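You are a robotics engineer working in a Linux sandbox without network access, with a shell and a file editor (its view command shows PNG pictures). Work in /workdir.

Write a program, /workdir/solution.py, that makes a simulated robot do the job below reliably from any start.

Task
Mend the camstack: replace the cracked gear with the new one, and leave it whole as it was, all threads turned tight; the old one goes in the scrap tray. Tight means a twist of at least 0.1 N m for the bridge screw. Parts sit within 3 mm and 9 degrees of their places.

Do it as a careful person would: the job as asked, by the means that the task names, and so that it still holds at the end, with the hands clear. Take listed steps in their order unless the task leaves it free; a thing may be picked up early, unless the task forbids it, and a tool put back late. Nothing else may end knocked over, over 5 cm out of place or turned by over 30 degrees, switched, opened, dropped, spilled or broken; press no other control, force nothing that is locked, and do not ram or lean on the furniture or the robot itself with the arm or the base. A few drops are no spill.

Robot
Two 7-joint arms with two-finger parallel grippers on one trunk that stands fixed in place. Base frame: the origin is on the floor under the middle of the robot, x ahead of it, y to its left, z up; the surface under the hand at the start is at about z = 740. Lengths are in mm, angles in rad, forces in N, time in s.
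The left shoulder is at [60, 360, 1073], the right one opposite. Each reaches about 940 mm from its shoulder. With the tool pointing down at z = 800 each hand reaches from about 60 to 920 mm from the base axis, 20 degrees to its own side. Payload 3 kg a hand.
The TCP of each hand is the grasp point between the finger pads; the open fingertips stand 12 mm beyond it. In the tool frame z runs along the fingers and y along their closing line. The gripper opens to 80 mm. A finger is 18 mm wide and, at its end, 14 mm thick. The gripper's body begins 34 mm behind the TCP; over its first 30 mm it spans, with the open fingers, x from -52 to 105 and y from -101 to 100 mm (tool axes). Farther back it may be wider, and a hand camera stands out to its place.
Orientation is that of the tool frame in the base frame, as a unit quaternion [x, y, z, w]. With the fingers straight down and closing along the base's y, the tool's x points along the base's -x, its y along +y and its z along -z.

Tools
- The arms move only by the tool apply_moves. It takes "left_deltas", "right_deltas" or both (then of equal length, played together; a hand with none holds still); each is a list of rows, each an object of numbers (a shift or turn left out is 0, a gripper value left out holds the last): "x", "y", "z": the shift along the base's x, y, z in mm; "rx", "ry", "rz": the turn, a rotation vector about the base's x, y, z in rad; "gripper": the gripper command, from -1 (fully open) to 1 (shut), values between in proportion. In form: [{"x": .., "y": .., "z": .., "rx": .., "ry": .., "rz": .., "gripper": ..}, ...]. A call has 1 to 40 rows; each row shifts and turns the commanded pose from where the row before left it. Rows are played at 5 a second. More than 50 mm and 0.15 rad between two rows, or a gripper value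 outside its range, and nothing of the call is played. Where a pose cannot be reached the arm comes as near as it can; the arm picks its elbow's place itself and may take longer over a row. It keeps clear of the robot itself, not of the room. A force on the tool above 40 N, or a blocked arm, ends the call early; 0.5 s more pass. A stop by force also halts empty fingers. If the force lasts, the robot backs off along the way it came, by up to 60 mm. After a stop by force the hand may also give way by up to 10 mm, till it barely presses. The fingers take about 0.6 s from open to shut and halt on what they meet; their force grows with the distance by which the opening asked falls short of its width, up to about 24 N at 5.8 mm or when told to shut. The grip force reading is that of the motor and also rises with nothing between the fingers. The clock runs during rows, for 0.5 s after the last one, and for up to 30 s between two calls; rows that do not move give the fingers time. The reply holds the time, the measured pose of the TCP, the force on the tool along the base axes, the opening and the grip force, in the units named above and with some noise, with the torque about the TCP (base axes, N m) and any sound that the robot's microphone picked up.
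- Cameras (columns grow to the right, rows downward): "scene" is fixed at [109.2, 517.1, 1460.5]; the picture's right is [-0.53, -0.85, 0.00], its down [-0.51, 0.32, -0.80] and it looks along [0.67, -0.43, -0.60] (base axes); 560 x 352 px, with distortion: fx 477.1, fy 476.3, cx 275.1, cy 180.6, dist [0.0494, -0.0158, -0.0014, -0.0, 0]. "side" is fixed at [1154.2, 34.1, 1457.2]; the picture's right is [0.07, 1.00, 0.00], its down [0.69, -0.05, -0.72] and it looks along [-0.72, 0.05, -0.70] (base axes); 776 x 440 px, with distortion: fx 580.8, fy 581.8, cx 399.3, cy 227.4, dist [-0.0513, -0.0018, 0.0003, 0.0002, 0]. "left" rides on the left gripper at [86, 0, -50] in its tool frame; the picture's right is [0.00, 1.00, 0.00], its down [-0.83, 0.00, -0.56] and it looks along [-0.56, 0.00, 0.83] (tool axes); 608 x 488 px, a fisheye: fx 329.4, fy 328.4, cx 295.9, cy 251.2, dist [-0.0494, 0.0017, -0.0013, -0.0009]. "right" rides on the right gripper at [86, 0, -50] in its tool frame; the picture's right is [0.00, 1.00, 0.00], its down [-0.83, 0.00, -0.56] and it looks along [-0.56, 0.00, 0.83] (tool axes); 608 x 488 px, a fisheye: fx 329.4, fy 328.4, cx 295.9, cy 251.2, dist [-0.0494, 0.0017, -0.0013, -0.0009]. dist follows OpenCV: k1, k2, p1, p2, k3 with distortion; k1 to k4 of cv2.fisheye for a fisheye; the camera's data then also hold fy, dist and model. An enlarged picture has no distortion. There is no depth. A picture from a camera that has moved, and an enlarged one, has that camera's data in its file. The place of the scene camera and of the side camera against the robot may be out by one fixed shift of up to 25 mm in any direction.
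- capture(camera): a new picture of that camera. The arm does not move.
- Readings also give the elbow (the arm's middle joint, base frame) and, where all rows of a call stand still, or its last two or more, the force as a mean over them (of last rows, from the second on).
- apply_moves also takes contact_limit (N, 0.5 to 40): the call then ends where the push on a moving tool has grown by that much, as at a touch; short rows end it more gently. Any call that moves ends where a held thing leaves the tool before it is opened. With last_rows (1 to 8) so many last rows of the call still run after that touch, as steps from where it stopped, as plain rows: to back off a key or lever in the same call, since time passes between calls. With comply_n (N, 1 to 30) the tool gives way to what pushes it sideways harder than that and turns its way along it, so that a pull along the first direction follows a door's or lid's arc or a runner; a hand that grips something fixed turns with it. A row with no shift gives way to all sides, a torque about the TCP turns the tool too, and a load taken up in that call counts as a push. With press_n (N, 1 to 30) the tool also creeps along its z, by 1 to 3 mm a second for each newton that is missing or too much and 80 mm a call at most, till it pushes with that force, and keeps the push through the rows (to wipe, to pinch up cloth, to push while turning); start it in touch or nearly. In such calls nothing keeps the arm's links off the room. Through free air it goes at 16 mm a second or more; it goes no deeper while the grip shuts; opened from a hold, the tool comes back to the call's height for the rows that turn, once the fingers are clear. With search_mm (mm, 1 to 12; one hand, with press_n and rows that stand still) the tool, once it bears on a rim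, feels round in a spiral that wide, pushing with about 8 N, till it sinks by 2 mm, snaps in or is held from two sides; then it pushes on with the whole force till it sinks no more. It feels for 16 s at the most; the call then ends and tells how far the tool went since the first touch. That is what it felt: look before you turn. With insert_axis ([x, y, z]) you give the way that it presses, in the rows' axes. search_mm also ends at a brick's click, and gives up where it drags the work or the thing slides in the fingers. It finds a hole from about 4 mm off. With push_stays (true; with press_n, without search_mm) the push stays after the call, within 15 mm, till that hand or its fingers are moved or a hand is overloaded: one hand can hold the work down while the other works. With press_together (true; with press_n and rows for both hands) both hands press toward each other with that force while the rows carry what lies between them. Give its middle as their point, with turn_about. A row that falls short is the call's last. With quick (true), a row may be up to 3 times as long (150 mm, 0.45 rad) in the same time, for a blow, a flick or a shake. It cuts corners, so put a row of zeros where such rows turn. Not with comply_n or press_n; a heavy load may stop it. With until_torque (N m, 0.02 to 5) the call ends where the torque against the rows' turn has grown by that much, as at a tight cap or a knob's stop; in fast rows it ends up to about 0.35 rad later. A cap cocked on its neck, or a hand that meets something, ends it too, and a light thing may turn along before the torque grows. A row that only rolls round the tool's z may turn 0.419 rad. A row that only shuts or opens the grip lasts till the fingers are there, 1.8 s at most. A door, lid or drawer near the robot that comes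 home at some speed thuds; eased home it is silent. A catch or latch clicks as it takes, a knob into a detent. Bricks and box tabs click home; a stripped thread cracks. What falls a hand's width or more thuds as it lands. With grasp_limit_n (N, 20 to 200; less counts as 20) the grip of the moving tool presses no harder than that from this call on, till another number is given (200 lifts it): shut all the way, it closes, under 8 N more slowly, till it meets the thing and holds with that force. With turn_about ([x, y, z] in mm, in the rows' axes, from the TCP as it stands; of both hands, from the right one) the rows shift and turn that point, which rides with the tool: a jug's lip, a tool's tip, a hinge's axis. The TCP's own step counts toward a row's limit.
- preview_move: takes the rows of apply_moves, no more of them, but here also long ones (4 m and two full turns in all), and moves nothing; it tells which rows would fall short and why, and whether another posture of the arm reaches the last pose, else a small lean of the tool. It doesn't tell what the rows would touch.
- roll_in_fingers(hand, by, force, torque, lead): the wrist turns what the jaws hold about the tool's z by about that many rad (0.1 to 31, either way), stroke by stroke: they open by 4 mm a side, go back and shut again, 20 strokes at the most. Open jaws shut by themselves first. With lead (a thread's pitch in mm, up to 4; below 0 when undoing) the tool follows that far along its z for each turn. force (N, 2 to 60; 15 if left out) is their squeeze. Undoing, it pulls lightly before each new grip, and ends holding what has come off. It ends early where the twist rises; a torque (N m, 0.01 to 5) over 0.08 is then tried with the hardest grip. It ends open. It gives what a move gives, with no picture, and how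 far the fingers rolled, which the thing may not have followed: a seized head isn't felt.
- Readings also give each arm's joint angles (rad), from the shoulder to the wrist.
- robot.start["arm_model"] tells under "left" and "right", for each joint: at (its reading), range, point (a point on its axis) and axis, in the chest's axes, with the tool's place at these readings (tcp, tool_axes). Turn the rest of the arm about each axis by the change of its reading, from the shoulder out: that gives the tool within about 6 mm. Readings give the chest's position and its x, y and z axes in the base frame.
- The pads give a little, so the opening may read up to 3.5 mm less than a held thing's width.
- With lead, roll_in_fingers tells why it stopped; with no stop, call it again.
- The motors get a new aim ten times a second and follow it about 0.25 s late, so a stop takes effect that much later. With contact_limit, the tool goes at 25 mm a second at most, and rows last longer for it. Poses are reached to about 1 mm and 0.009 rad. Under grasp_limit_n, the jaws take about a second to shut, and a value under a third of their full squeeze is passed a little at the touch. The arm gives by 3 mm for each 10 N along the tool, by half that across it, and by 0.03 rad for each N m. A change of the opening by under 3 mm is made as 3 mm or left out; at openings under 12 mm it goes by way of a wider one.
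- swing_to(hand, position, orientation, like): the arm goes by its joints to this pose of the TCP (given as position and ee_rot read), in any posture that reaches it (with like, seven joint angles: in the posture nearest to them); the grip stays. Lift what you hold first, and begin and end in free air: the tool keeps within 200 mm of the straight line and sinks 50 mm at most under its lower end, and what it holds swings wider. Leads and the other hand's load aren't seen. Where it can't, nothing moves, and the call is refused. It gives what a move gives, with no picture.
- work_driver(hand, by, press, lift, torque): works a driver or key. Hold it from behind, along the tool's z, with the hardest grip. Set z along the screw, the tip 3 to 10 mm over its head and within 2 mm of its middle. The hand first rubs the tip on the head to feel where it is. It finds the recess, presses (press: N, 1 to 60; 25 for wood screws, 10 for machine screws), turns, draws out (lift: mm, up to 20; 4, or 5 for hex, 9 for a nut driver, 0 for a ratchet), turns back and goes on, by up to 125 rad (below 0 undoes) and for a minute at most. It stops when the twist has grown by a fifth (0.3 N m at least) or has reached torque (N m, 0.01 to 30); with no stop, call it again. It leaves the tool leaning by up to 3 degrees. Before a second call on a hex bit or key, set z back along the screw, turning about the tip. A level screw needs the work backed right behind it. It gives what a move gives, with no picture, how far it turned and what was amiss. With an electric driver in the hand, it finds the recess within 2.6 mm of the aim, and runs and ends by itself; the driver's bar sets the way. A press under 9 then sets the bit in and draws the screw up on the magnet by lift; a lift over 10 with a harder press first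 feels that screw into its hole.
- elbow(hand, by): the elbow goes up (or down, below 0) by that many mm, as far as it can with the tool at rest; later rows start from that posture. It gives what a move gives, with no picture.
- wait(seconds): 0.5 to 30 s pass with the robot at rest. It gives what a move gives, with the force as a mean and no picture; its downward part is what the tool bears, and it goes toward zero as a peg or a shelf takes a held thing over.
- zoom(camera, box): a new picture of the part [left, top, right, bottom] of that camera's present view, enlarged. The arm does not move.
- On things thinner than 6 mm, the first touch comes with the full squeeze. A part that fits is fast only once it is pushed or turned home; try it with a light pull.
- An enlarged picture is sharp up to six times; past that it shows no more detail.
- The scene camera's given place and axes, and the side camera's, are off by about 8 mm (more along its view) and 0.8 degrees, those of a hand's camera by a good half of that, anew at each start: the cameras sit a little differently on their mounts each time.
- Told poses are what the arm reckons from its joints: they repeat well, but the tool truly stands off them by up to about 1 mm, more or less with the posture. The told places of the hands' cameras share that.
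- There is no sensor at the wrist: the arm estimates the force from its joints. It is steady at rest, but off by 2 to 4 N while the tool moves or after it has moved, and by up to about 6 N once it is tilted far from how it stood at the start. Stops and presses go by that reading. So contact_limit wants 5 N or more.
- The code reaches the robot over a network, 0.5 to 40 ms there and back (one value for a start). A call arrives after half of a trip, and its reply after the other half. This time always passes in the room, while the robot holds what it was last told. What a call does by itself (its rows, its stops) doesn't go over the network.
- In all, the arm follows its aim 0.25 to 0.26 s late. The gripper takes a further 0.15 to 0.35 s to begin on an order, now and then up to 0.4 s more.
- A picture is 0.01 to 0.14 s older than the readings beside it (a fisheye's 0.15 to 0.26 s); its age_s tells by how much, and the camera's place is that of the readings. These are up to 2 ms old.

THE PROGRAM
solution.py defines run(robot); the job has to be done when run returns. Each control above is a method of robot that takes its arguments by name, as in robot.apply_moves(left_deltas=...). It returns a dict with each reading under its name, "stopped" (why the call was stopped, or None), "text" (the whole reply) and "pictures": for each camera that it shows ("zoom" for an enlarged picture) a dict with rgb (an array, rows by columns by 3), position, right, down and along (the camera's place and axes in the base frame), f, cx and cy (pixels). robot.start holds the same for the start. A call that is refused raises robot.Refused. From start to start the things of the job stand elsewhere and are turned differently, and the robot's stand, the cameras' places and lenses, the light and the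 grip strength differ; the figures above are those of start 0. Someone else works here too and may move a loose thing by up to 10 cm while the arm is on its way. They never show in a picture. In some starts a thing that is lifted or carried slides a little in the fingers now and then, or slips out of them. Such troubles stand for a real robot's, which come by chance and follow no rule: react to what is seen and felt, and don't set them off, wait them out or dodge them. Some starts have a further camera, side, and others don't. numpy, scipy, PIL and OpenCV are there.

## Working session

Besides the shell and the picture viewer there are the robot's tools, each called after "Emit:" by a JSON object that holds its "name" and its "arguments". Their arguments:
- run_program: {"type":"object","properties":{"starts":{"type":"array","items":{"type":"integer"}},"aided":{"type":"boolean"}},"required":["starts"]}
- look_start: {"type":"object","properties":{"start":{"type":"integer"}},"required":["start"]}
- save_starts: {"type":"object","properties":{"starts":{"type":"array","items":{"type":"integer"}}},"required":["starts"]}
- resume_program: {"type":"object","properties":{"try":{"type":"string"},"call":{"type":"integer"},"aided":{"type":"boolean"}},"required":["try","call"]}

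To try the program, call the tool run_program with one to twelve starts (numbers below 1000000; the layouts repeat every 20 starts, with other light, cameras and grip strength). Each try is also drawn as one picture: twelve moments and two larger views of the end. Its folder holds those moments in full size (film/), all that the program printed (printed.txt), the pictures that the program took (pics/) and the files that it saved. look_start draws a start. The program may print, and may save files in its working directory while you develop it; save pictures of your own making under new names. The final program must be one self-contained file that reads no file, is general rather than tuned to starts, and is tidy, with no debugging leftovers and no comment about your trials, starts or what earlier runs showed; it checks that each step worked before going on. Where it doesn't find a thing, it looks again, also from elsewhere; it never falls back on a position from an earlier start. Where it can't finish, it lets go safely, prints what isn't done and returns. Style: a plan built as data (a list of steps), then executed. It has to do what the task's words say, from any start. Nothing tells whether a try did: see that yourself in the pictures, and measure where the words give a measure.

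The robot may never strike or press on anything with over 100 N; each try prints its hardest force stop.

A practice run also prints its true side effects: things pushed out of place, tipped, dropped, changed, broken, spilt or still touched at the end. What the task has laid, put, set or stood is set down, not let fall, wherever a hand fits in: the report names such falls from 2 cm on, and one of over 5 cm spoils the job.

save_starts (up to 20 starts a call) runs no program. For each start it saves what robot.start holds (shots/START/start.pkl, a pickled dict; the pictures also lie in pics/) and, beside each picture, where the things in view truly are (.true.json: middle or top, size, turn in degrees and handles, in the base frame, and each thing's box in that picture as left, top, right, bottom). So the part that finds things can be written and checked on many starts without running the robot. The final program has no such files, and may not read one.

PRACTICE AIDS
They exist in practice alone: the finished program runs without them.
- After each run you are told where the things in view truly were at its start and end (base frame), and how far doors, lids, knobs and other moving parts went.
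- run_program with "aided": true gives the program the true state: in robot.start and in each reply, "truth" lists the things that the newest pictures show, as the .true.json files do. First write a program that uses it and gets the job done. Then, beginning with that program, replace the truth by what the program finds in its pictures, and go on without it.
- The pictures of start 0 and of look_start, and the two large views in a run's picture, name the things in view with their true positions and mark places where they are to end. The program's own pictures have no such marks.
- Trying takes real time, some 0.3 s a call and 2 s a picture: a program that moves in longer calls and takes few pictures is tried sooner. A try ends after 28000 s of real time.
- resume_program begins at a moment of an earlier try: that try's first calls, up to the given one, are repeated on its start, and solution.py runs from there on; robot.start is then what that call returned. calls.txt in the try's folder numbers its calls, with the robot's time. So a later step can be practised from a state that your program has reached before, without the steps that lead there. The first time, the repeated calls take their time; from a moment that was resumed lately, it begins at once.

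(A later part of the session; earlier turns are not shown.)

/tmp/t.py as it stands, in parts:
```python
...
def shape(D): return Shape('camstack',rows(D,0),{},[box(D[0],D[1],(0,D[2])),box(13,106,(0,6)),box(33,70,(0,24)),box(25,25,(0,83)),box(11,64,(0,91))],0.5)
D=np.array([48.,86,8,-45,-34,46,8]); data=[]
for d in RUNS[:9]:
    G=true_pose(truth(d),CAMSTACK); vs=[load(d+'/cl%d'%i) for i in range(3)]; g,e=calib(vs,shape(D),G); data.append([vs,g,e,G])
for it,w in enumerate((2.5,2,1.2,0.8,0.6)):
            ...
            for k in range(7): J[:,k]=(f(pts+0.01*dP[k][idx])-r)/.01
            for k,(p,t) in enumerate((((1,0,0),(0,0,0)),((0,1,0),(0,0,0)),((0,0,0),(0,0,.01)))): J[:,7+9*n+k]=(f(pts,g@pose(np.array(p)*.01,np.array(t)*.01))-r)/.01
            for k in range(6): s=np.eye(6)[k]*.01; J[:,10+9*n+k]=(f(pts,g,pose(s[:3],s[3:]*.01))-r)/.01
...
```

View /workdir/v/a.png

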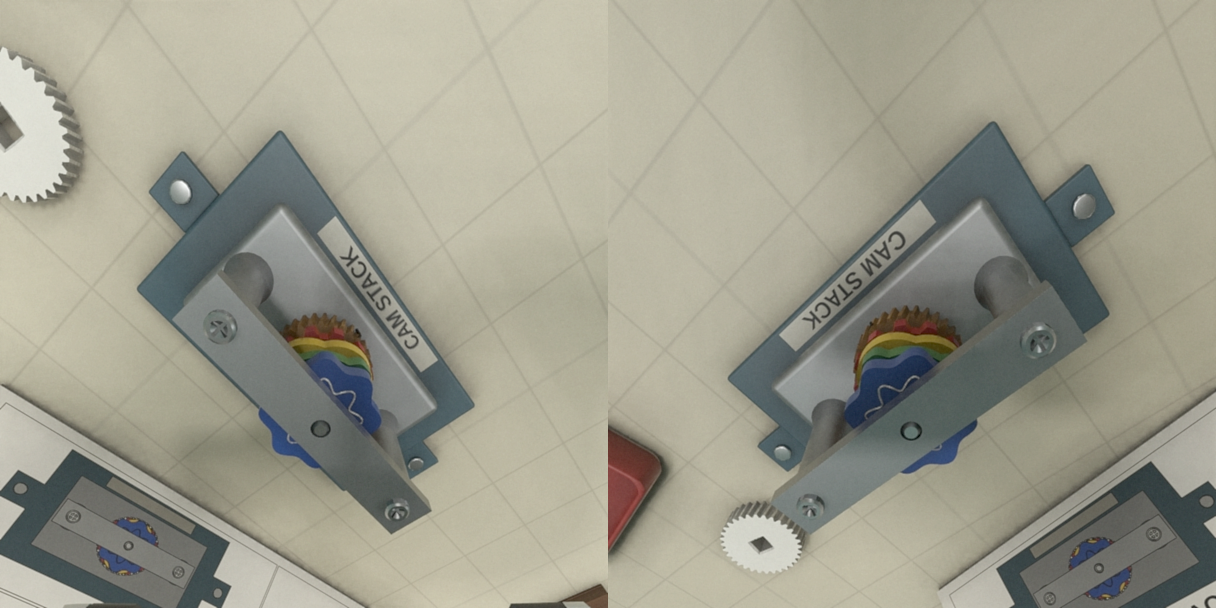

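```bash
cd /workdir; sed -i 's/((0,0,0),(0,0,.01)))): J/)): J/; s/g,e=calib(vs,shape(D),G); data/FLAT=(20,20,0,0,0,0); g,e=calib(vs,shape(D),G); g=flat_pose(g[:3,3]); data/; s/D=np.array(\[48.,86,8,-45,-34,46,8\])/D=np.array([48.3,85,6.5,-45.1,-33.8,45,8.5])/; s/RUNS\[:9\]/RUNS/' /tmp/t.py; python /tmp/t.py
```

```text
[ 48.28  84.74   7.13 -45.28 -33.72  44.98   8.96] 0.1466735162071639
[ 48.32  84.83   6.87 -45.37 -33.76  45.03   8.8 ] 0.13902945088454977
[ 48.31  84.93   6.54 -45.41 -33.78  45.08   8.55] 0.12342759425895815
[ 48.31  84.99   6.34 -45.42 -33.78  45.1    8.49] 0.12026876364638966
[ 48.31  85.     6.27 -45.4  -33.77  45.1    8.42] 0.11465127904229765
[0.35 0.54 0.   0.  ] [-0.93  1.14  4.13] [-0.29 -0.06  0.22] [0.83 0.76 0.8 ]
[-0.74 -0.45  0.    0.  ] [-0.36  1.32  5.36] [ 0.21 -0.27 -0.34] [0.79 0.8  0.78]
[-0.48 -0.26  0.    0.  ] [ 3.28 -2.65  2.1 ] [ 0.25  0.04 -0.21] [0.81 0.77 0.78]
[-0.12 -0.33  0.    0.  ] [-2.07 -0.49  2.1 ] [ 0.33 -0.05 -0.27] [0.82 0.79 0.82]
[-0.68  1.07  0.    0.  ] [1.45 2.88 4.93] [-0.02 -0.45  0.14] [0.79 0.79 0.81]
[-0.14  0.42  0.    0.  ] [-5.44  4.46  7.86] [ 0.03 -0.   -0.21] [0.81 0.77 0.8 ]
[-0.19  1.19  0.    0.  ] [4.83 3.42 8.16] [ 0.9   0.12 -0.11] [0.79 0.77 0.8 ]
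[ 0.15 -0.43  0.    0.  ] [ 2.56  2.13 -5.96] [-0.32 -0.04  0.28] [0.79 0.75 0.8 ]
[ 0.21 -1.37  0.    0.  ] [ 2.05 -3.16 -0.92] [ 0.05 -0.14 -0.09] [0.79 0.78 0.82]
[0.77 1.52 0.   0.  ] [ 6.81 -0.35  2.4 ] [-0.51 -1.78 -0.77] [0.45 0.26 0.49]
[ 0.23 -1.36  0.    0.  ] [ 2.34  4.43 -0.34] [-0.03 -0.42 -0.09] [0.81 0.81 0.81]
[0.22 0.54 0.   0.  ] [-1.    1.8  -8.18] [ 0.16 -0.25  0.  ] [0.83 0.78 0.81]
```

```bash
cd /workdir; ls; ls src dev; wc src/*
```

```text
dev
pics
runs
shots
solution.py
src
start0
v
dev:
collect.py
lib0.py
mont.py
off.py
p.py

src:
a_head.py
b_shapes.py
c_view.py
d_hand.py
   93   333  2545 src/a_head.py
  176  1260  8999 src/b_shapes.py
  189  1081  8585 src/c_view.py
   99   503  4544 src/d_hand.py
  557  3177 24673 total
```

```bash
cd /workdir; cat src/a_head.py src/b_shapes.py
```

```text
"""Mend the camstack: swap its cracked gear for the new one and screw it together again.

The left hand does the assembly and turns the screws. The right hand fetches the
screwdriver and moves whatever lies beyond the left hand's reach. Things are found by
matching their edges in the pictures of the hand cameras, which are first calibrated on the
camstack itself. Lengths are in mm, angles in rad, and a pose is a 4 x 4 matrix.
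"""
from copy import copy
from dataclasses import dataclass
from math import atan2, ceil, cos, hypot, pi, radians, sin

import cv2
import numpy as np
from scipy.optimize import least_squares
from scipy.spatial.transform import Rotation


class Failed(Exception):
    """A step could not be done."""


# ---------------------------------------------------------------- geometry

UP = np.array([0.0, 0.0, 1.0])
FINGERS_DOWN = np.diag([-1.0, 1.0, -1.0, 1.0])


def pose(position=(0, 0, 0), turn=(0, 0, 0)):
    """The pose with this position and rotation vector."""
    result = np.eye(4)
    result[:3, :3] = Rotation.from_rotvec(turn).as_matrix()
    result[:3, 3] = position
    return result


def flat_pose(position, yaw=0.0):
    return pose(position, (0, 0, yaw))


def tool_pose(position, yaw, lean=(0, 0)):
    """Fingers down, turned by yaw, then leaning along the level vector lean by its length."""
    return pose(position, (lean[1], -lean[0], 0)) @ flat_pose((0, 0, 0), yaw) @ FINGERS_DOWN


def yaw_and_lean(tool):
    """The inverse of tool_pose."""
    along = tool[:3, 2]
    level = hypot(along[0], along[1])
    lean = along[:2] * atan2(level, -along[2]) / max(level, 1e-9)
    return yaw_of(pose(turn=(-lean[1], lean[0], 0)) @ tool @ FINGERS_DOWN), lean


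def yaw_of(frame):
    return atan2(frame[1, 0], frame[0, 0])


def inverse(frame):
    return np.linalg.inv(frame)


def carry(frame, points):
    """Points given in a frame, in the axes that the frame is given in."""
    return np.asarray(points, float) @ frame[:3, :3].T + frame[:3, 3]


def shifted(frame, by):
    return pose(by) @ frame


def at_height(frame, z):
    return shifted(frame, UP * (z - frame[2, 3]))


def turn_between(first, second):
    return Rotation.from_matrix(second[:3, :3] @ first[:3, :3].T).as_rotvec()


def heading(angle):
    return np.array([cos(angle), sin(angle)])


def wrap(angle, period=2 * pi):
    return (angle + period / 2) % period - period / 2


def norm(vectors):
    return np.linalg.norm(vectors, axis=-1)


def unit(vectors):
    return vectors / np.maximum(norm(vectors), 1e-9)[..., None]


# ---------------------------------------------------------------- what the things look like

# Colours as logarithms against the mat's: (red - green, blue - green), and a range of brightness.
COLOURS = {
    "mat": ((-0.01, 0.0), (-0.6, 0.3)),
    "white": ((-0.02, 0.09), (-0.25, 0.6)),
    "steel": ((-0.06, 0.12), (-0.9, 0.3)),
    "black": ((0.0, 0.07), (-2.5, -0.75)),
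    "teal": ((-0.22, 0.19), (-1.4, -0.4)),
    "red": ((0.6, 0.09), (-1.6, 0.0)),
    "orange": ((0.28, -0.25), (-1.2, 0.2)),
    "yellow": ((0.1, -0.55), (-1.0, 0.2)),
    "green": ((-0.35, -0.15), (-1.4, 0.0)),
    "blue": ((-0.22, 0.58), (-1.4, 0.0)),
    "wood": ((0.33, -0.1), (-1.4, -0.4)),
}
ALWAYS, NEAR_SIDE, FAR_SIDE = 0, 1, -1


@dataclass(eq=False)
class Shape:
    """A thing in its own frame, whose origin lies rest above the table when the thing lies there.

    Each row of edges holds a point, the edge's direction, the side from which it is seen (or
    zeros), and a radius for the outline of a body that is round about the x axis. patches are
    points of known colour, solids are boxes (low corner, high corner), grain is the size of the
    smallest detail that can be trusted, and the thing looks the same when turned by period.
    """
    name: str
    edges: np.ndarray
    patches: dict
    solids: list
    grain: float
    period: float = 2 * pi
    rest: float = 0.0

    @property
    def corners(self):
        return np.array([(x, y, z) for low, high in self.solids
                         for x in (low[0], high[0]) for y in (low[1], high[1]) for z in (low[2], high[2])], float)

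    def seen_from(self, eye):
        """The points and directions of the edges that show to an eye in the thing's frame."""
        points, along, facing, radius = np.split(self.edges, (3, 6, 9), axis=1)
        aside = unit(np.cross((1, 0, 0), eye - points))
        points = points + radius * aside
        along = np.where(radius != 0, along[:, :1] * (1, 0, 0) + along[:, 1:2] * aside, along)
        rays = eye - points
        seen = (facing * rays).sum(axis=1) >= 0
        for low, high in self.solids:
            ends = np.array([np.add(low, 1.0) - points, np.subtract(high, 1.0) - points]) / (rays + 1e-9)
            enters, leaves = ends.min(axis=0).max(axis=1), ends.max(axis=0).min(axis=1)
            seen &= (enters > leaves) | (enters < 0)
        return points[seen], along[seen]


def spread(corners, spacing):
    """Evenly spaced points along an open polyline, with its direction at each."""
    corners = np.array(corners, float)
    sides = np.diff(corners, axis=0)
    run = np.r_[0, np.cumsum(norm(sides))]
    count = max(1, round(run[-1] / spacing))
    stations = (np.arange(count) + 0.5) * run[-1] / count
    side = np.searchsorted(run, stations) - 1
    return corners[side] + unit(sides[side]) * (stations - run[side])[:, None], unit(sides[side])


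def line(corners, spacing, seen=ALWAYS):
    """Edge rows of a polyline that runs anticlockwise round the thing."""
    points, along = spread(corners, spacing)
    return np.c_[points, along, seen * np.cross(along, UP), np.zeros(len(points))]


def turned(profile, spacing):
    """Edge rows for both outlines of a round body with the profile (x, radius)."""
    points, along = spread(profile, spacing)
    zeros = np.zeros(len(points))
    return np.vstack([np.c_[points[:, 0], zeros, zeros, along[:, 0], side * along[:, 1], zeros,
                            zeros, zeros, zeros, side * points[:, 1]] for side in (1, -1)])


def rectangle(x, y, z):
    """A closed polyline round the ranges x and y; a single number stands for plus and minus."""
    (x0, x1), (y0, y1) = [v if isinstance(v, tuple) else (-v, v) for v in (x, y)]
    return [(x0, y0, z), (x1, y0, z), (x1, y1, z), (x0, y1, z), (x0, y0, z)]


def ring(radius, z, count=48, y=0.0):
    """A closed polyline; radius is a number or a function of the angle."""
    angles = np.linspace(0, 2 * pi, count + 1)
    radii = radius(angles) if callable(radius) else radius
    return np.c_[radii * np.cos(angles), y + radii * np.sin(angles), np.full(count + 1, z)]


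def box(x, y, z):
    return tuple(zip(*[v if isinstance(v, tuple) else (-v, v) for v in (x, y, z)]))


def lobes(count, top, foot, inner, outer, phase=0.0):
    """The radius of a toothed disc; top and foot are a tooth's half widths in degrees."""
    return lambda angles: np.interp(np.degrees(abs(wrap(angles - radians(phase), 2 * pi / count))),
                                    (top, foot), (outer, inner))


def disc(name, colour, radius, height):
    """A cam or gear with its chamfered square hole."""
    outline = ring(radius, height, 720)
    edges = [line(outline, 0.9), line(rectangle(6.25, 6.25, height), 0.6),
             line(rectangle(5.3, 5.3, height - 1), 0.6, FAR_SIDE)]
    patches = {colour: np.vstack([ring(19, height, 10)[1:], ring(10.5, height, 4)[1:]]), "mat": ring(42, 0, 12)[1:]}
    return Shape(name, np.vstack(edges), patches, [box(26, 26, (0, height))], 0.3, pi / 2)


CAM_HEIGHT, GEAR_HEIGHT = 11.0, 14.0
CAMS = [disc("blue cam", "blue", lambda a: 23.2 + 1.8 * np.cos(8 * a), CAM_HEIGHT),
        disc("green cam", "green", lobes(4, 6.5, 17.5, 21.4, 25), CAM_HEIGHT),
        disc("yellow cam", "yellow", lambda a: 21.4 + 3.6 * abs(np.cos(2 * a)), CAM_HEIGHT),
        disc("red cam", "red", lobes(12, 4.9, 10.1, 21.4, 25), CAM_HEIGHT)]
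NEW_GEAR = disc("new gear", "white", lobes(32, 1.4, 4.2, 23.2, 26, 4.2), GEAR_HEIGHT)
OLD_GEAR = disc("cracked gear", "orange", lobes(32, 1.4, 4.2, 23.2, 26, 4.2), GEAR_HEIGHT)

# In the camstack's frame x points away from its label, y along the bridge, z up from the table.
GEAR_SEAT, BRIDGE_SEAT, BRIDGE_HEIGHT, SCREW_Y, HEAD_HEIGHT = 24.0, 83.0, 8.0, 52.0, 4.0
BRIDGE_TOP = BRIDGE_SEAT + BRIDGE_HEIGHT


def bridge_edges(z):
    return np.vstack([line(rectangle(11, 64, z + BRIDGE_HEIGHT), 2), line(rectangle(11, 64, z), 3, NEAR_SIDE),
                      line(ring(3.3, z + BRIDGE_HEIGHT), 1)])


def camstack_shape(plate_x=46.0, plate_y=84.0, plate_z=6.0, label_near=-43.0, label_far=-32.0, label_y=45.0):
    edges = [line(rectangle(plate_x, plate_y, plate_z), 4, FAR_SIDE), line(rectangle(plate_x, plate_y, 0), 4, NEAR_SIDE),
             line(rectangle((label_near, label_far), label_y, plate_z), 2), bridge_edges(BRIDGE_SEAT)]
    patches = {"teal": [(x, y, 6) for x in (-38, 0, 38) for y in (-77, 77)] + [(-38, y, 6) for y in (-58, 58)],
               "mat": [(-58, y, 0) for y in (-70, -25, 25, 70)] + [(x, y, 0) for x in (-32, 32) for y in (-96, 96)],
               "blue": [(x, 0, 82) for x in (-17, 17)]}
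    solids = [box(plate_x, plate_y, (0, plate_z)), box(13, 106, (0, 6)), box(31, 69, (0, GEAR_SEAT)),
              box(25, 25, (0, BRIDGE_SEAT)), box(11, 64, (0, BRIDGE_TOP))]
    return Shape("camstack", np.vstack(edges), patches, solids, 0.5)


CAMSTACK = camstack_shape()
BRIDGE = Shape("bridge", bridge_edges(0),
               {"steel": [(x, y, 8) for x in (-6, 6) for y in (-59, -36, -15, 15, 36, 59)],
                "mat": [(x, y, 0) for x in (-23, 23) for y in (-50, 0, 50)] + [(0, -76, 0), (0, 76, 0)]},
               [box(11, 64, (0, BRIDGE_HEIGHT))], 0.4, pi)

# The screwdriver points along its x axis.
DRIVER_END = 102.0
HANDLE = [(-102, 3), (-100, 8), (-97, 12.3), (-92, 15.3), (-86, 16.6), (-50, 16.6), (-38, 15.6), (-22, 12.8),
          (-14, 12.5), (-5, 13.3), (0, 12), (3, 6)]
BIT = [(88, 3), (97.5, 3), (102, 0.4)]
DRIVER = Shape("screwdriver", np.vstack([turned(HANDLE, 2.5), turned([(10, 3), (88, 3)], 8), turned(BIT, 1.5)]),
               {"black": [(x, y, 8) for x in (-75, -55, -35) for y in (-5, 5)],
                "red": [(x, y, 6) for x in (-96, -15, -5) for y in (-5, 5)],
                "mat": [(x, y, -15) for x in (-75, -10, 30) for y in (-32, 32)]},
               [box((-102, 3), 17, 15.5), box((3, 102), 3, 3)], 1.0, rest=15.5)

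TRAY_FLOOR, TRAY_RIM = 4.0, 28.0
TRAY = Shape("scrap tray", np.vstack([line(rectangle(55, 50, TRAY_RIM - 1), 4, FAR_SIDE),
                                      line(rectangle(52, 47, TRAY_RIM - 1), 4, NEAR_SIDE)]),
             {"red": spread(rectangle(47, 42, TRAY_RIM), 22)[0], "mat": spread(rectangle(72, 67, 10), 35)[0]},
             [box(55, 50, (0, TRAY_RIM))], 1.2, pi)
BLOCK = Shape("screw block", line(rectangle(40, 20, 11), 4),
              {"wood": spread(rectangle(33, 13, 11), 20)[0], "mat": spread(rectangle(53, 33, 5), 30)[0]},
              [box(40, 20, (0, 11))], 1.0, pi)

# The leaflet stands on its lower edge and leans back along its x axis.
LEAFLET = Shape("leaflet", line([(100, 210, 198), (0, 210, 0), (0, -210, 0), (100, -210, 198)], 8),
                {"white": [(6, y, 12) for y in range(-195, 196, 39)]
                          + [(z / 2, y, z) for y in (-202, 202) for z in (30, 60, 90)],
                 "mat": [(-9, y, 0) for y in range(-195, 196, 39)] + [(x, y, 0) for x in (5, 30) for y in (-222, 222)]},
                [box((z / 2, 193), 210, (z, z + 22)) for z in range(0, 264, 22)], 2.0)
```

```bash
cd /workdir; cat src/c_view.py src/d_hand.py
```

```text
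# ---------------------------------------------------------------- pictures

class View:
    """A hand camera's picture. error is the camera's true pose in its told frame."""

    def __init__(self, picture, error=np.eye(4)):
        self.picture = picture
        self.rgb = picture.get("rgb")
        self.told = np.eye(4)
        axes = np.column_stack([picture[name] for name in ("right", "down", "along")])
        self.told[:3, :3] = Rotation.from_matrix(axes).as_matrix()
        self.told[:3, 3] = picture["position"]
        self.camera = self.told @ error

    def moved(self, change):
        """The same picture, with the camera moved by change in its own frame."""
        other = copy(self)
        other.camera = self.camera @ change
        return other

    @property
    def eye(self):
        return self.camera[:3, 3]

    def project(self, points):
        """The pixels (column, row) of points in the base frame."""
        local = (np.asarray(points, float) - self.eye) @ self.camera[:3, :3]
        lens = self.picture
        if lens.get("model") == "fisheye":
            radius = np.maximum(norm(local[..., :2]), 1e-9)
            angle = np.minimum(np.arctan2(radius, local[..., 2]), 1.4)
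            scale = angle * np.polyval([*lens["dist"][::-1], 1], angle ** 2) / radius
        else:
            scale = 1 / np.maximum(local[..., 2], 1e-3)
        focal = np.array([lens["f"], lens.get("fy", lens["f"])])
        return local[..., :2] * scale[..., None] * focal + [lens["cx"], lens["cy"]]


def logarithm(rgb):
    return np.log(rgb.astype(np.float32) + 8)


def blurred(image, sigma):
    return cv2.GaussianBlur(image, (0, 0), sigma)


def sample(image, pixels, outside=0.0):
    """The image's values at an array of pixels with two leading axes."""
    return cv2.remap(image, pixels.astype(np.float32), None, cv2.INTER_LINEAR, borderValue=(outside,) * 4)


def grid(xs, ys, z):
    return np.stack(np.broadcast_arrays(np.asarray(xs)[:, None], np.asarray(ys)[None, :], z), axis=-1)


def likeness(view, mat, colour):
    """For each pixel, from 0 to 1, how well it has the named colour; mat is the mat's own."""
    tint, (darkest, brightest) = COLOURS[colour]
    image = blurred(logarithm(view.rgb), 1.0) - mat
    chroma, light = image[..., ::2] - image[..., 1:2], image.mean(axis=2)
    tint = np.array(tint, np.float32)
    strength = np.clip(chroma @ tint / (tint @ tint), 0.8, 1.8)
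    miss = norm(chroma - strength[..., None] * tint) / (0.045 + 0.15 * norm(tint))
    return np.exp(-miss ** 2 - ((light - np.clip(light, darkest, brightest)) / 0.15) ** 2).astype(np.float32)


def colour_score(view, maps, shape, yaw, places):
    """How well the shape's patches agree with the picture at each place of a grid."""
    score = 1.0
    for colour, points in shape.patches.items():
        points = carry(flat_pose((0, 0, 0), yaw), points)
        score = score * np.mean([sample(maps[colour], view.project(places + point)) for point in points], axis=0)
    return score ** (1 / len(shape.patches))


def candidates(view, mat, shape, places, yaws, count=3):
    """The poses on a grid of places at which the colours fit best, with their scores."""
    maps = {colour: likeness(view, mat, colour) for colour in shape.patches}
    scores = np.array([blurred(colour_score(view, maps, shape, yaw, places), 0.7) for yaw in yaws])
    found = []
    for _ in range(count):
        turn, i, j = np.unravel_index(scores.argmax(), scores.shape)
        found.append((float(scores[turn, i, j]), flat_pose(places[i, j], yaws[turn])))
        scores[:, norm(places - places[i, j]) < 40] = 0
    return found


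def edge_field(view, sigma):
    """Each pixel's edge direction as a doubled angle, of length near 1 on a clear edge."""
    image = blurred(logarithm(view.rgb), sigma)
    slope = (cv2.Sobel(image, -1, 1, 0) + 1j * cv2.Sobel(image, -1, 0, 1)) * sigma / 8
    field = (slope ** 2).sum(axis=2) / ((abs(slope) ** 2).sum(axis=2) + 0.025 ** 2)
    return np.dstack([field.real, field.imag]).astype(np.float32)


def outline(view, shape, place):
    """The shape's visible edge points in its own frame, their pixels, and the edges' normals there."""
    points, along = shape.seen_from(carry(inverse(place), view.eye))
    pixels = view.project(carry(place, points))
    normals = unit(view.project(carry(place, points + 0.1 * along)) - pixels) @ [[0, 1], [-1, 0]]
    return points, pixels, normals


def pixels_per_mm(view, place):
    return view.picture["f"] / norm(place[:3, 3] - view.eye)


def edge_score(field, pixels, normals):
    doubled = np.c_[normals[:, 0] ** 2 - normals[:, 1] ** 2, 2 * normals[:, 0] * normals[:, 1]]
    return np.einsum("ijk,jk->i", sample(field, pixels), doubled) / len(normals)


def support(view, shape, place):
    """From 0 to 1, how much of the shape's outline the picture shows at this pose."""
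    _, pixels, normals = outline(view, shape, place)
    field = edge_field(view, max(1.2, 0.7 * shape.grain * pixels_per_mm(view, place)))
    return float(edge_score(field, pixels[None], normals)[0])


def search(view, shape, guess, reach, swing, axes=np.eye(3)[:2]):
    """The pose within reach (along two axes) and swing (about z) of guess whose edges fit best."""
    cell = max(2 * shape.grain, reach / 25)
    field = edge_field(view, max(1.2, 0.6 * cell * pixels_per_mm(view, guess)))
    steps = np.arange(-ceil(reach / cell), ceil(reach / cell) + 1) * cell
    shifts = grid(steps, steps, 0)[..., :2].reshape(-1, 2) @ axes
    count = ceil(swing * norm(shape.edges[:, :2]).max() / cell / 1.3)
    best = (-1.0, guess)
    for yaw in np.linspace(-swing, swing, 2 * count + 1):
        place = guess @ flat_pose((0, 0, 0), yaw)
        points, _, normals = outline(view, shape, place)
        scores = edge_score(field, view.project(carry(place, points) + shifts[:, None]), normals)
        if scores.max() > best[0]:
            best = (scores.max(), shifted(place, shifts[scores.argmax()]))
    return best[1]


def nearest_edges(view, shape, place, reach):
    """For each edge point of the shape, the clearest edge within reach along its normal."""
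    points, pixels, normals = outline(view, shape, place)
    scale = pixels_per_mm(view, place)
    image = blurred(logarithm(view.rgb), max(1.0, 0.15 * reach * scale))
    offsets = np.linspace(-1, 1, 41) * max(reach * scale, 3.0)
    across = pixels[:, None] + offsets[:, None] * normals[:, None]
    slope = norm(sample(image, across + normals[:, None], np.nan) - sample(image, across - normals[:, None], np.nan))
    slope = np.nan_to_num(slope)
    inner = slope[:, 1:-1]
    peaks = (inner > slope[:, :-2]) & (inner >= slope[:, 2:])
    worth = peaks * np.sqrt(inner) * np.exp(-(offsets[1:-1] / offsets[-1]) ** 2)
    index, rows = worth.argmax(axis=1) + 1, np.arange(len(points))
    before, peak, after = (slope[rows, index + k] for k in (-1, 0, 1))
    fine = np.clip((after - before) / (4 * peak - 2 * before - 2 * after + 1e-9), -0.5, 0.5)
    targets = pixels + (offsets[index] + fine * (offsets[1] - offsets[0]))[:, None] * normals
    weights = (worth.max(axis=1) > 0) * peak / (peak + 0.06) / scale
    return points, targets, normals * weights[:, None]


FLAT = (20, 20, 0, 0, 0, 0.3)
FIXED = (0, 0, 0, 0, 0, 0)


def refine(views, shape, guess, freedom=FLAT, camera_freedom=FIXED, reach=4.0):
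    """Fit a pose, and with camera_freedom the camera's place on its mount, to the pictures' edges.

    The freedoms say how far each shift and turn, in the thing's or the camera's own frame, may
    be off; reach is how far the edges may be off at first, in grains.
    """
    limits = np.array([*freedom, *camera_freedom], float)
    free = limits > 0

    def unpack(values):
        steps = np.zeros(12)
        steps[free] = values * limits[free]
        return guess @ pose(steps[:3], steps[3:6]), pose(steps[6:9], steps[9:])

    def misses(values):
        place, change = unpack(values)
        parts = [((view.moved(change).project(carry(place, points)) - targets) * normals).sum(axis=1)
                 for view, (points, targets, normals) in zip(views, matches)]
        scaled = np.concatenate(parts) / (0.3 * width)
        return np.r_[np.sign(scaled) * np.sqrt(np.log1p(scaled ** 2)), values]

    values = np.zeros(free.sum())
    for width in np.geomspace(reach, 1.5, 4) * shape.grain:
        place, change = unpack(values)
        matches = [nearest_edges(view.moved(change), shape, place, width) for view in views]
        values = least_squares(misses, values, method="lm", max_nfev=150).x
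    return unpack(values)


# ---------------------------------------------------------------- the hands

FINGERTIP = 12.3     # beyond the TCP
PALM = 34.0          # behind the TCP
WRIST_BACK = 207.0   # the wrist's centre lies this far behind the TCP ...
WRIST_SIDE = 88.0    # ... and this far beside the tool's axis
ARM_LENGTH = 719.0   # from the shoulder to the wrist's centre
YAW_RANGE = radians(160)


class Hand:
    """One arm with its gripper and camera."""

    def __init__(self, robot, name, readings):
        self.robot, self.name, self.readings = robot, name, readings
        self.side = 1 if name == "left" else -1
        self.shoulder = np.add(readings["chest position"], (60, 360 * self.side, 0))
        self.aim = self.measured
        self.lens = robot.start["pictures"][name]
        self.mount = inverse(self.aim) @ View(self.lens).told
        self.camera_error = np.eye(4)

    @property
    def measured(self):
        turn = Rotation.from_quat(self.readings[self.name + "_ee_rot"]).as_rotvec()
        return pose(self.readings[self.name + "_position"], turn)

    @property
    def width(self):
        return self.readings[self.name + "_grip_width"]

    def bearing(self, position):
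        """The direction from the shoulder to a place."""
        return atan2(position[1] - self.shoulder[1], position[0] - self.shoulder[0])

    def easy_yaw(self, position):
        """The yaw at which the wrist is in the middle of its range."""
        return self.bearing(position) - self.side * pi / 4

    def wrist_angle(self, tool):
        return wrap(yaw_and_lean(tool)[0] - self.easy_yaw(tool[:3, 3]))

    def spare_reach(self, tool):
        wrist = carry(inverse(tool), self.shoulder) + UP * WRIST_BACK
        return ARM_LENGTH - hypot(norm(wrist[:2]) - WRIST_SIDE, wrist[2])

    def call(self, control, **arguments):
        reply = getattr(self.robot, control)(**arguments)
        self.readings.update(reply)
        return reply

    def rows_to(self, goal, step):
        """Rows along the straight line to goal; the wrist turns the way that stays in its range."""
        ends = [np.r_[tool[:3, 3], self.easy_yaw(tool[:3, 3]) + self.wrist_angle(tool), yaw_and_lean(tool)[1]]
                for tool in (self.aim, goal)]
        change = ends[1] - ends[0]
        count = max(1, ceil(norm(change[:3]) / step), ceil((abs(change[3]) + norm(change[4:])) / 0.14))
        path = [tool_pose(p[:3], p[3], p[4:]) for p in np.linspace(*ends, count + 1)]
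        return [dict(zip(("x", "y", "z", "rx", "ry", "rz"), map(float, (*(b - a)[:3, 3], *turn_between(a, b)))))
                for a, b in zip(path, path[1:])]

    def move(self, goal, step=45.0, opening=None, touch=None, rest=0):
        """Go to goal. With touch (N), stop at a contact. Tells whether the way was free."""
        rows = self.rows_to(goal, step) + [{} for _ in range(rest)]
        if opening is not None:
            rows[0]["gripper"] = 1 - opening / 40
        limit = {"contact_limit": touch} if touch else {}
        for first in range(0, len(rows), 40):
            reply = self.call("apply_moves", **{self.name + "_deltas": rows[first:first + 40]}, **limit)
            if reply["stopped"]:
                self.aim = self.measured
                return False
        self.aim = goal
        if norm((self.measured - goal)[:3, 3]) > 2.5 or norm(turn_between(goal, self.measured)) > 0.03:
            self.aim = self.measured
            return False
        return True

    def grip(self, opening):
        self.call("apply_moves", **{self.name + "_deltas": [{"gripper": 1 - opening / 40}, {}]})

    def capture(self):
        return View(self.call("capture", camera=self.name)["pictures"][self.name], self.camera_error)

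    def zoom(self, points, margin=8.0):
        """An enlarged picture of the points and of margin (mm) around them."""
        camera = self.measured @ self.mount
        axes = dict(zip(("right", "down", "along", "position"), camera[:3].T))
        whole = View({**self.lens, **axes}, self.camera_error)
        pixels = whole.project(points)
        low, high = pixels.min(axis=0), pixels.max(axis=0)
        half = (high - low).max() / 2 + margin * self.lens["f"] / norm(points - whole.eye).min()
        size = np.array(self.lens["rgb"].shape[1::-1])
        half = np.clip(half, 30, 200)
        centre = np.clip((low + high) / 2, half, size - half)
        box = [int(v) for v in (*(centre - half), *(centre + half))]
        return View(self.call("zoom", camera=self.name, box=box)["pictures"]["zoom"], self.camera_error)
```

```bash
cd /workdir; cat dev/off.py dev/collect.py dev/mont.py
```

```text
# offline helpers: load the program's sources and saved pictures
import glob,pickle,sys,os
for f in sorted(glob.glob('/workdir/src/*.py')): exec(compile(open(f).read(),f,'exec'),globals())
np.set_printoptions(precision=2,suppress=True,linewidth=200)
RUNS=sorted(glob.glob('/workdir/runs/021_*'))
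def load(f,err=np.eye(4)):
    p,r=pickle.load(open(f if f.endswith('.pkl') else f+'.pkl','rb')); v=View(p,err); v.readings=r; return v
def truth(d): return pickle.load(open(d+'/truth.pkl','rb'))
def ortho(v,c,half,cell):
    g=np.arange(-half,half+1e-6,cell); P=np.stack(np.broadcast_arrays(c[0]+g[None,:],c[1]-g[:,None],c[2]),-1)
    return cv2.remap(v.rgb,v.project(P).astype(np.float32),None,cv2.INTER_LINEAR)
def sheet(ims,cols,out='/workdir/v/a.png'):
    h=max(i.shape[0] for i in ims); w=max(i.shape[1] for i in ims); W=np.zeros((h*((len(ims)+cols-1)//cols),w*cols,3),np.uint8)
    for k,im in enumerate(ims): W[k//cols*h:k//cols*h+im.shape[0],k%cols*w:k%cols*w+im.shape[1]]=im
    cv2.imwrite(out,W[:,:,::-1])
def overlay(v,shape,place,size=None,col=(255,255,0),im=None):
    im=(255*(v.rgb/255.)**0.75).astype(np.uint8) if im is None else im; _,px,_=outline(v,shape,place)
    for p in px: cv2.circle(im,(int(p[0]*16),int(p[1]*16)),16,col,-1,cv2.LINE_AA,4)
    return cv2.resize(im,(size,size*im.shape[0]//im.shape[1]),interpolation=cv2.INTER_AREA) if size else im
def mat_of(v): return np.median(sample(logarithm(v.rgb),v.project(grid(np.arange(500,800,6),np.arange(-300,300,6),740))).reshape(-1,3),0)
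NAMES={'camstack':'bearing bridge','screwdriver':'cross screwdriver'}
def true_pose(T,shape):
    t=T[NAMES.get(shape.name,shape.name)]; y=radians(t['yaw']+(90 if shape.name in('camstack','leaflet') else 0))
    F=flat_pose([*t['centre'][:2],740+shape.rest],y)
    return F@pose((-96.5,0,0)) if shape.name=='leaflet' else F
def err(F,G,shape): return np.r_[(F-G)[:3,3],np.degrees(wrap(yaw_of(F)-yaw_of(G),shape.period))]
CAM=(5,5,5,.012,.012,.012)
def calib(views,shape,guess):
    # each view on its own first, then the camera's shift from these, then everything
    P=[refine([v],shape,search(v,shape,guess,22,0.08))[0] for v in views]
    A=np.vstack([np.c_[np.eye(2),-v.camera[:2,:3]] for v in views]); b=np.concatenate([p[:2,3]-guess[:2,3] for p in P])
    x=np.linalg.lstsq(np.vstack([A,np.c_[np.zeros((3,2)),0.1*np.eye(3)]]),np.r_[b,0,0,0],rcond=None)[0]
    g=flat_pose(guess[:3,3]+[x[0],x[1],0],np.mean([yaw_of(p) for p in P])); e=pose(x[2:])
    for reach in (10,3):
        g,ch=refine([v.moved(e) for v in views],shape,g,FLAT,CAM,reach); e=e@ch
    return g,e
import pickle
def run(robot):
    rd=dict(robot.start); L=Hand(robot,'left',rd); Rr=Hand(robot,'right',rd); T={}
    def save(v,name):
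        for t in rd.get('truth',[]): T.setdefault(t['name'],t)
        pickle.dump((v.picture,{k:x for k,x in rd.items() if k not in('pictures','arm_model')}),open(name+'.pkl','wb'))
    L.move(tool_pose((590,230,1090),0)); Rr.move(tool_pose((620,-230,1090),0),rest=2)
    save(L.capture(),'sl'); save(Rr.capture(),'sr')
    C=np.array(T['bearing bridge']['centre'],float); C[2]=740
    box=C+np.array([[x,y,z] for x in(-50,50) for y in(-80,80) for z in (0,)]+[[x,y,91] for x in(-11,11) for y in(-64,64)])
    Rr.move(tool_pose((480,-400,1050),0))
    for i,y in enumerate((50,-40,-130)):
        L.move(tool_pose(C+[0,0,190],radians(y)),rest=2); save(L.zoom(box,15),'cl%d'%i)
    def hover(H,name,tag,yaw,h,rad):
        if name not in T: return
        p=np.array(T[name]['centre'],float)
        for a in range(0,40,3):
            ln=radians(a)*heading(H.bearing(p)); g=tool_pose(p+[0,0,10],yaw,ln)
            if H.spare_reach(g)>5: break
        g=g@pose((0,0,-h)); H.move(at_height(H.aim,960)); H.move(at_height(g,max(960,g[2,3]))); H.move(g,rest=2)
        save(H.zoom(p+np.array([[x,y,0] for x in(-rad,rad) for y in(-rad,rad)]),10),tag); H.move(at_height(H.aim,960))
    g=np.array(T['new gear']['centre'])
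    if g[1]>-60 : hover(L,'new gear','gear',radians(-40),110,30)
    L.move(tool_pose((480,400,1050),0))
    for i,y in enumerate((10,100)):
        p=C+[0,0,230]; p[:2]-=heading(Rr.bearing(C))*max(0,norm(C[:2]-Rr.shoulder[:2])-760)
        Rr.move(tool_pose(p,radians(y),0.15*heading(Rr.bearing(C))),rest=2); save(Rr.zoom(box,15),'cr%d'%i)
    if g[1]<=-60 : hover(Rr,'new gear','gear',radians(40),110,30)
    hover(Rr,'scrap tray','tray',radians(20),160,60)
    if 'cross screwdriver' in T: hover(Rr,'cross screwdriver','driver',radians(T['cross screwdriver']['yaw']-90),170,85)
    pickle.dump(T,open('truth.pkl','wb'))
import sys,cv2,numpy as np
# usage: mont.py out cols size files...
out,cols,size=sys.argv[1],int(sys.argv[2]),int(sys.argv[3]); fs=sys.argv[4:]
ims=[]
for f in fs:
    im=cv2.imread(f); k=size/max(im.shape[:2]); im=cv2.resize(im,None,fx=k,fy=k,interpolation=cv2.INTER_AREA if k<1 else cv2.INTER_CUBIC)
    im=(255*(im/255.)**0.75).astype(np.uint8)
    cv2.putText(im,f.split('/')[-1][:-4],(3,14),0,0.5,(0,255,255),1); ims.append(im)
h=max(i.shape[0] for i in ims); w=max(i.shape[1] for i in ims)
W=np.zeros((h*((len(ims)+cols-1)//cols),w*cols,3),np.uint8)
for k,im in enumerate(ims): W[k//cols*h:k//cols*h+im.shape[0],k%cols*w:k%cols*w+im.shape[1]]=im
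cv2.imwrite(out,W)
```

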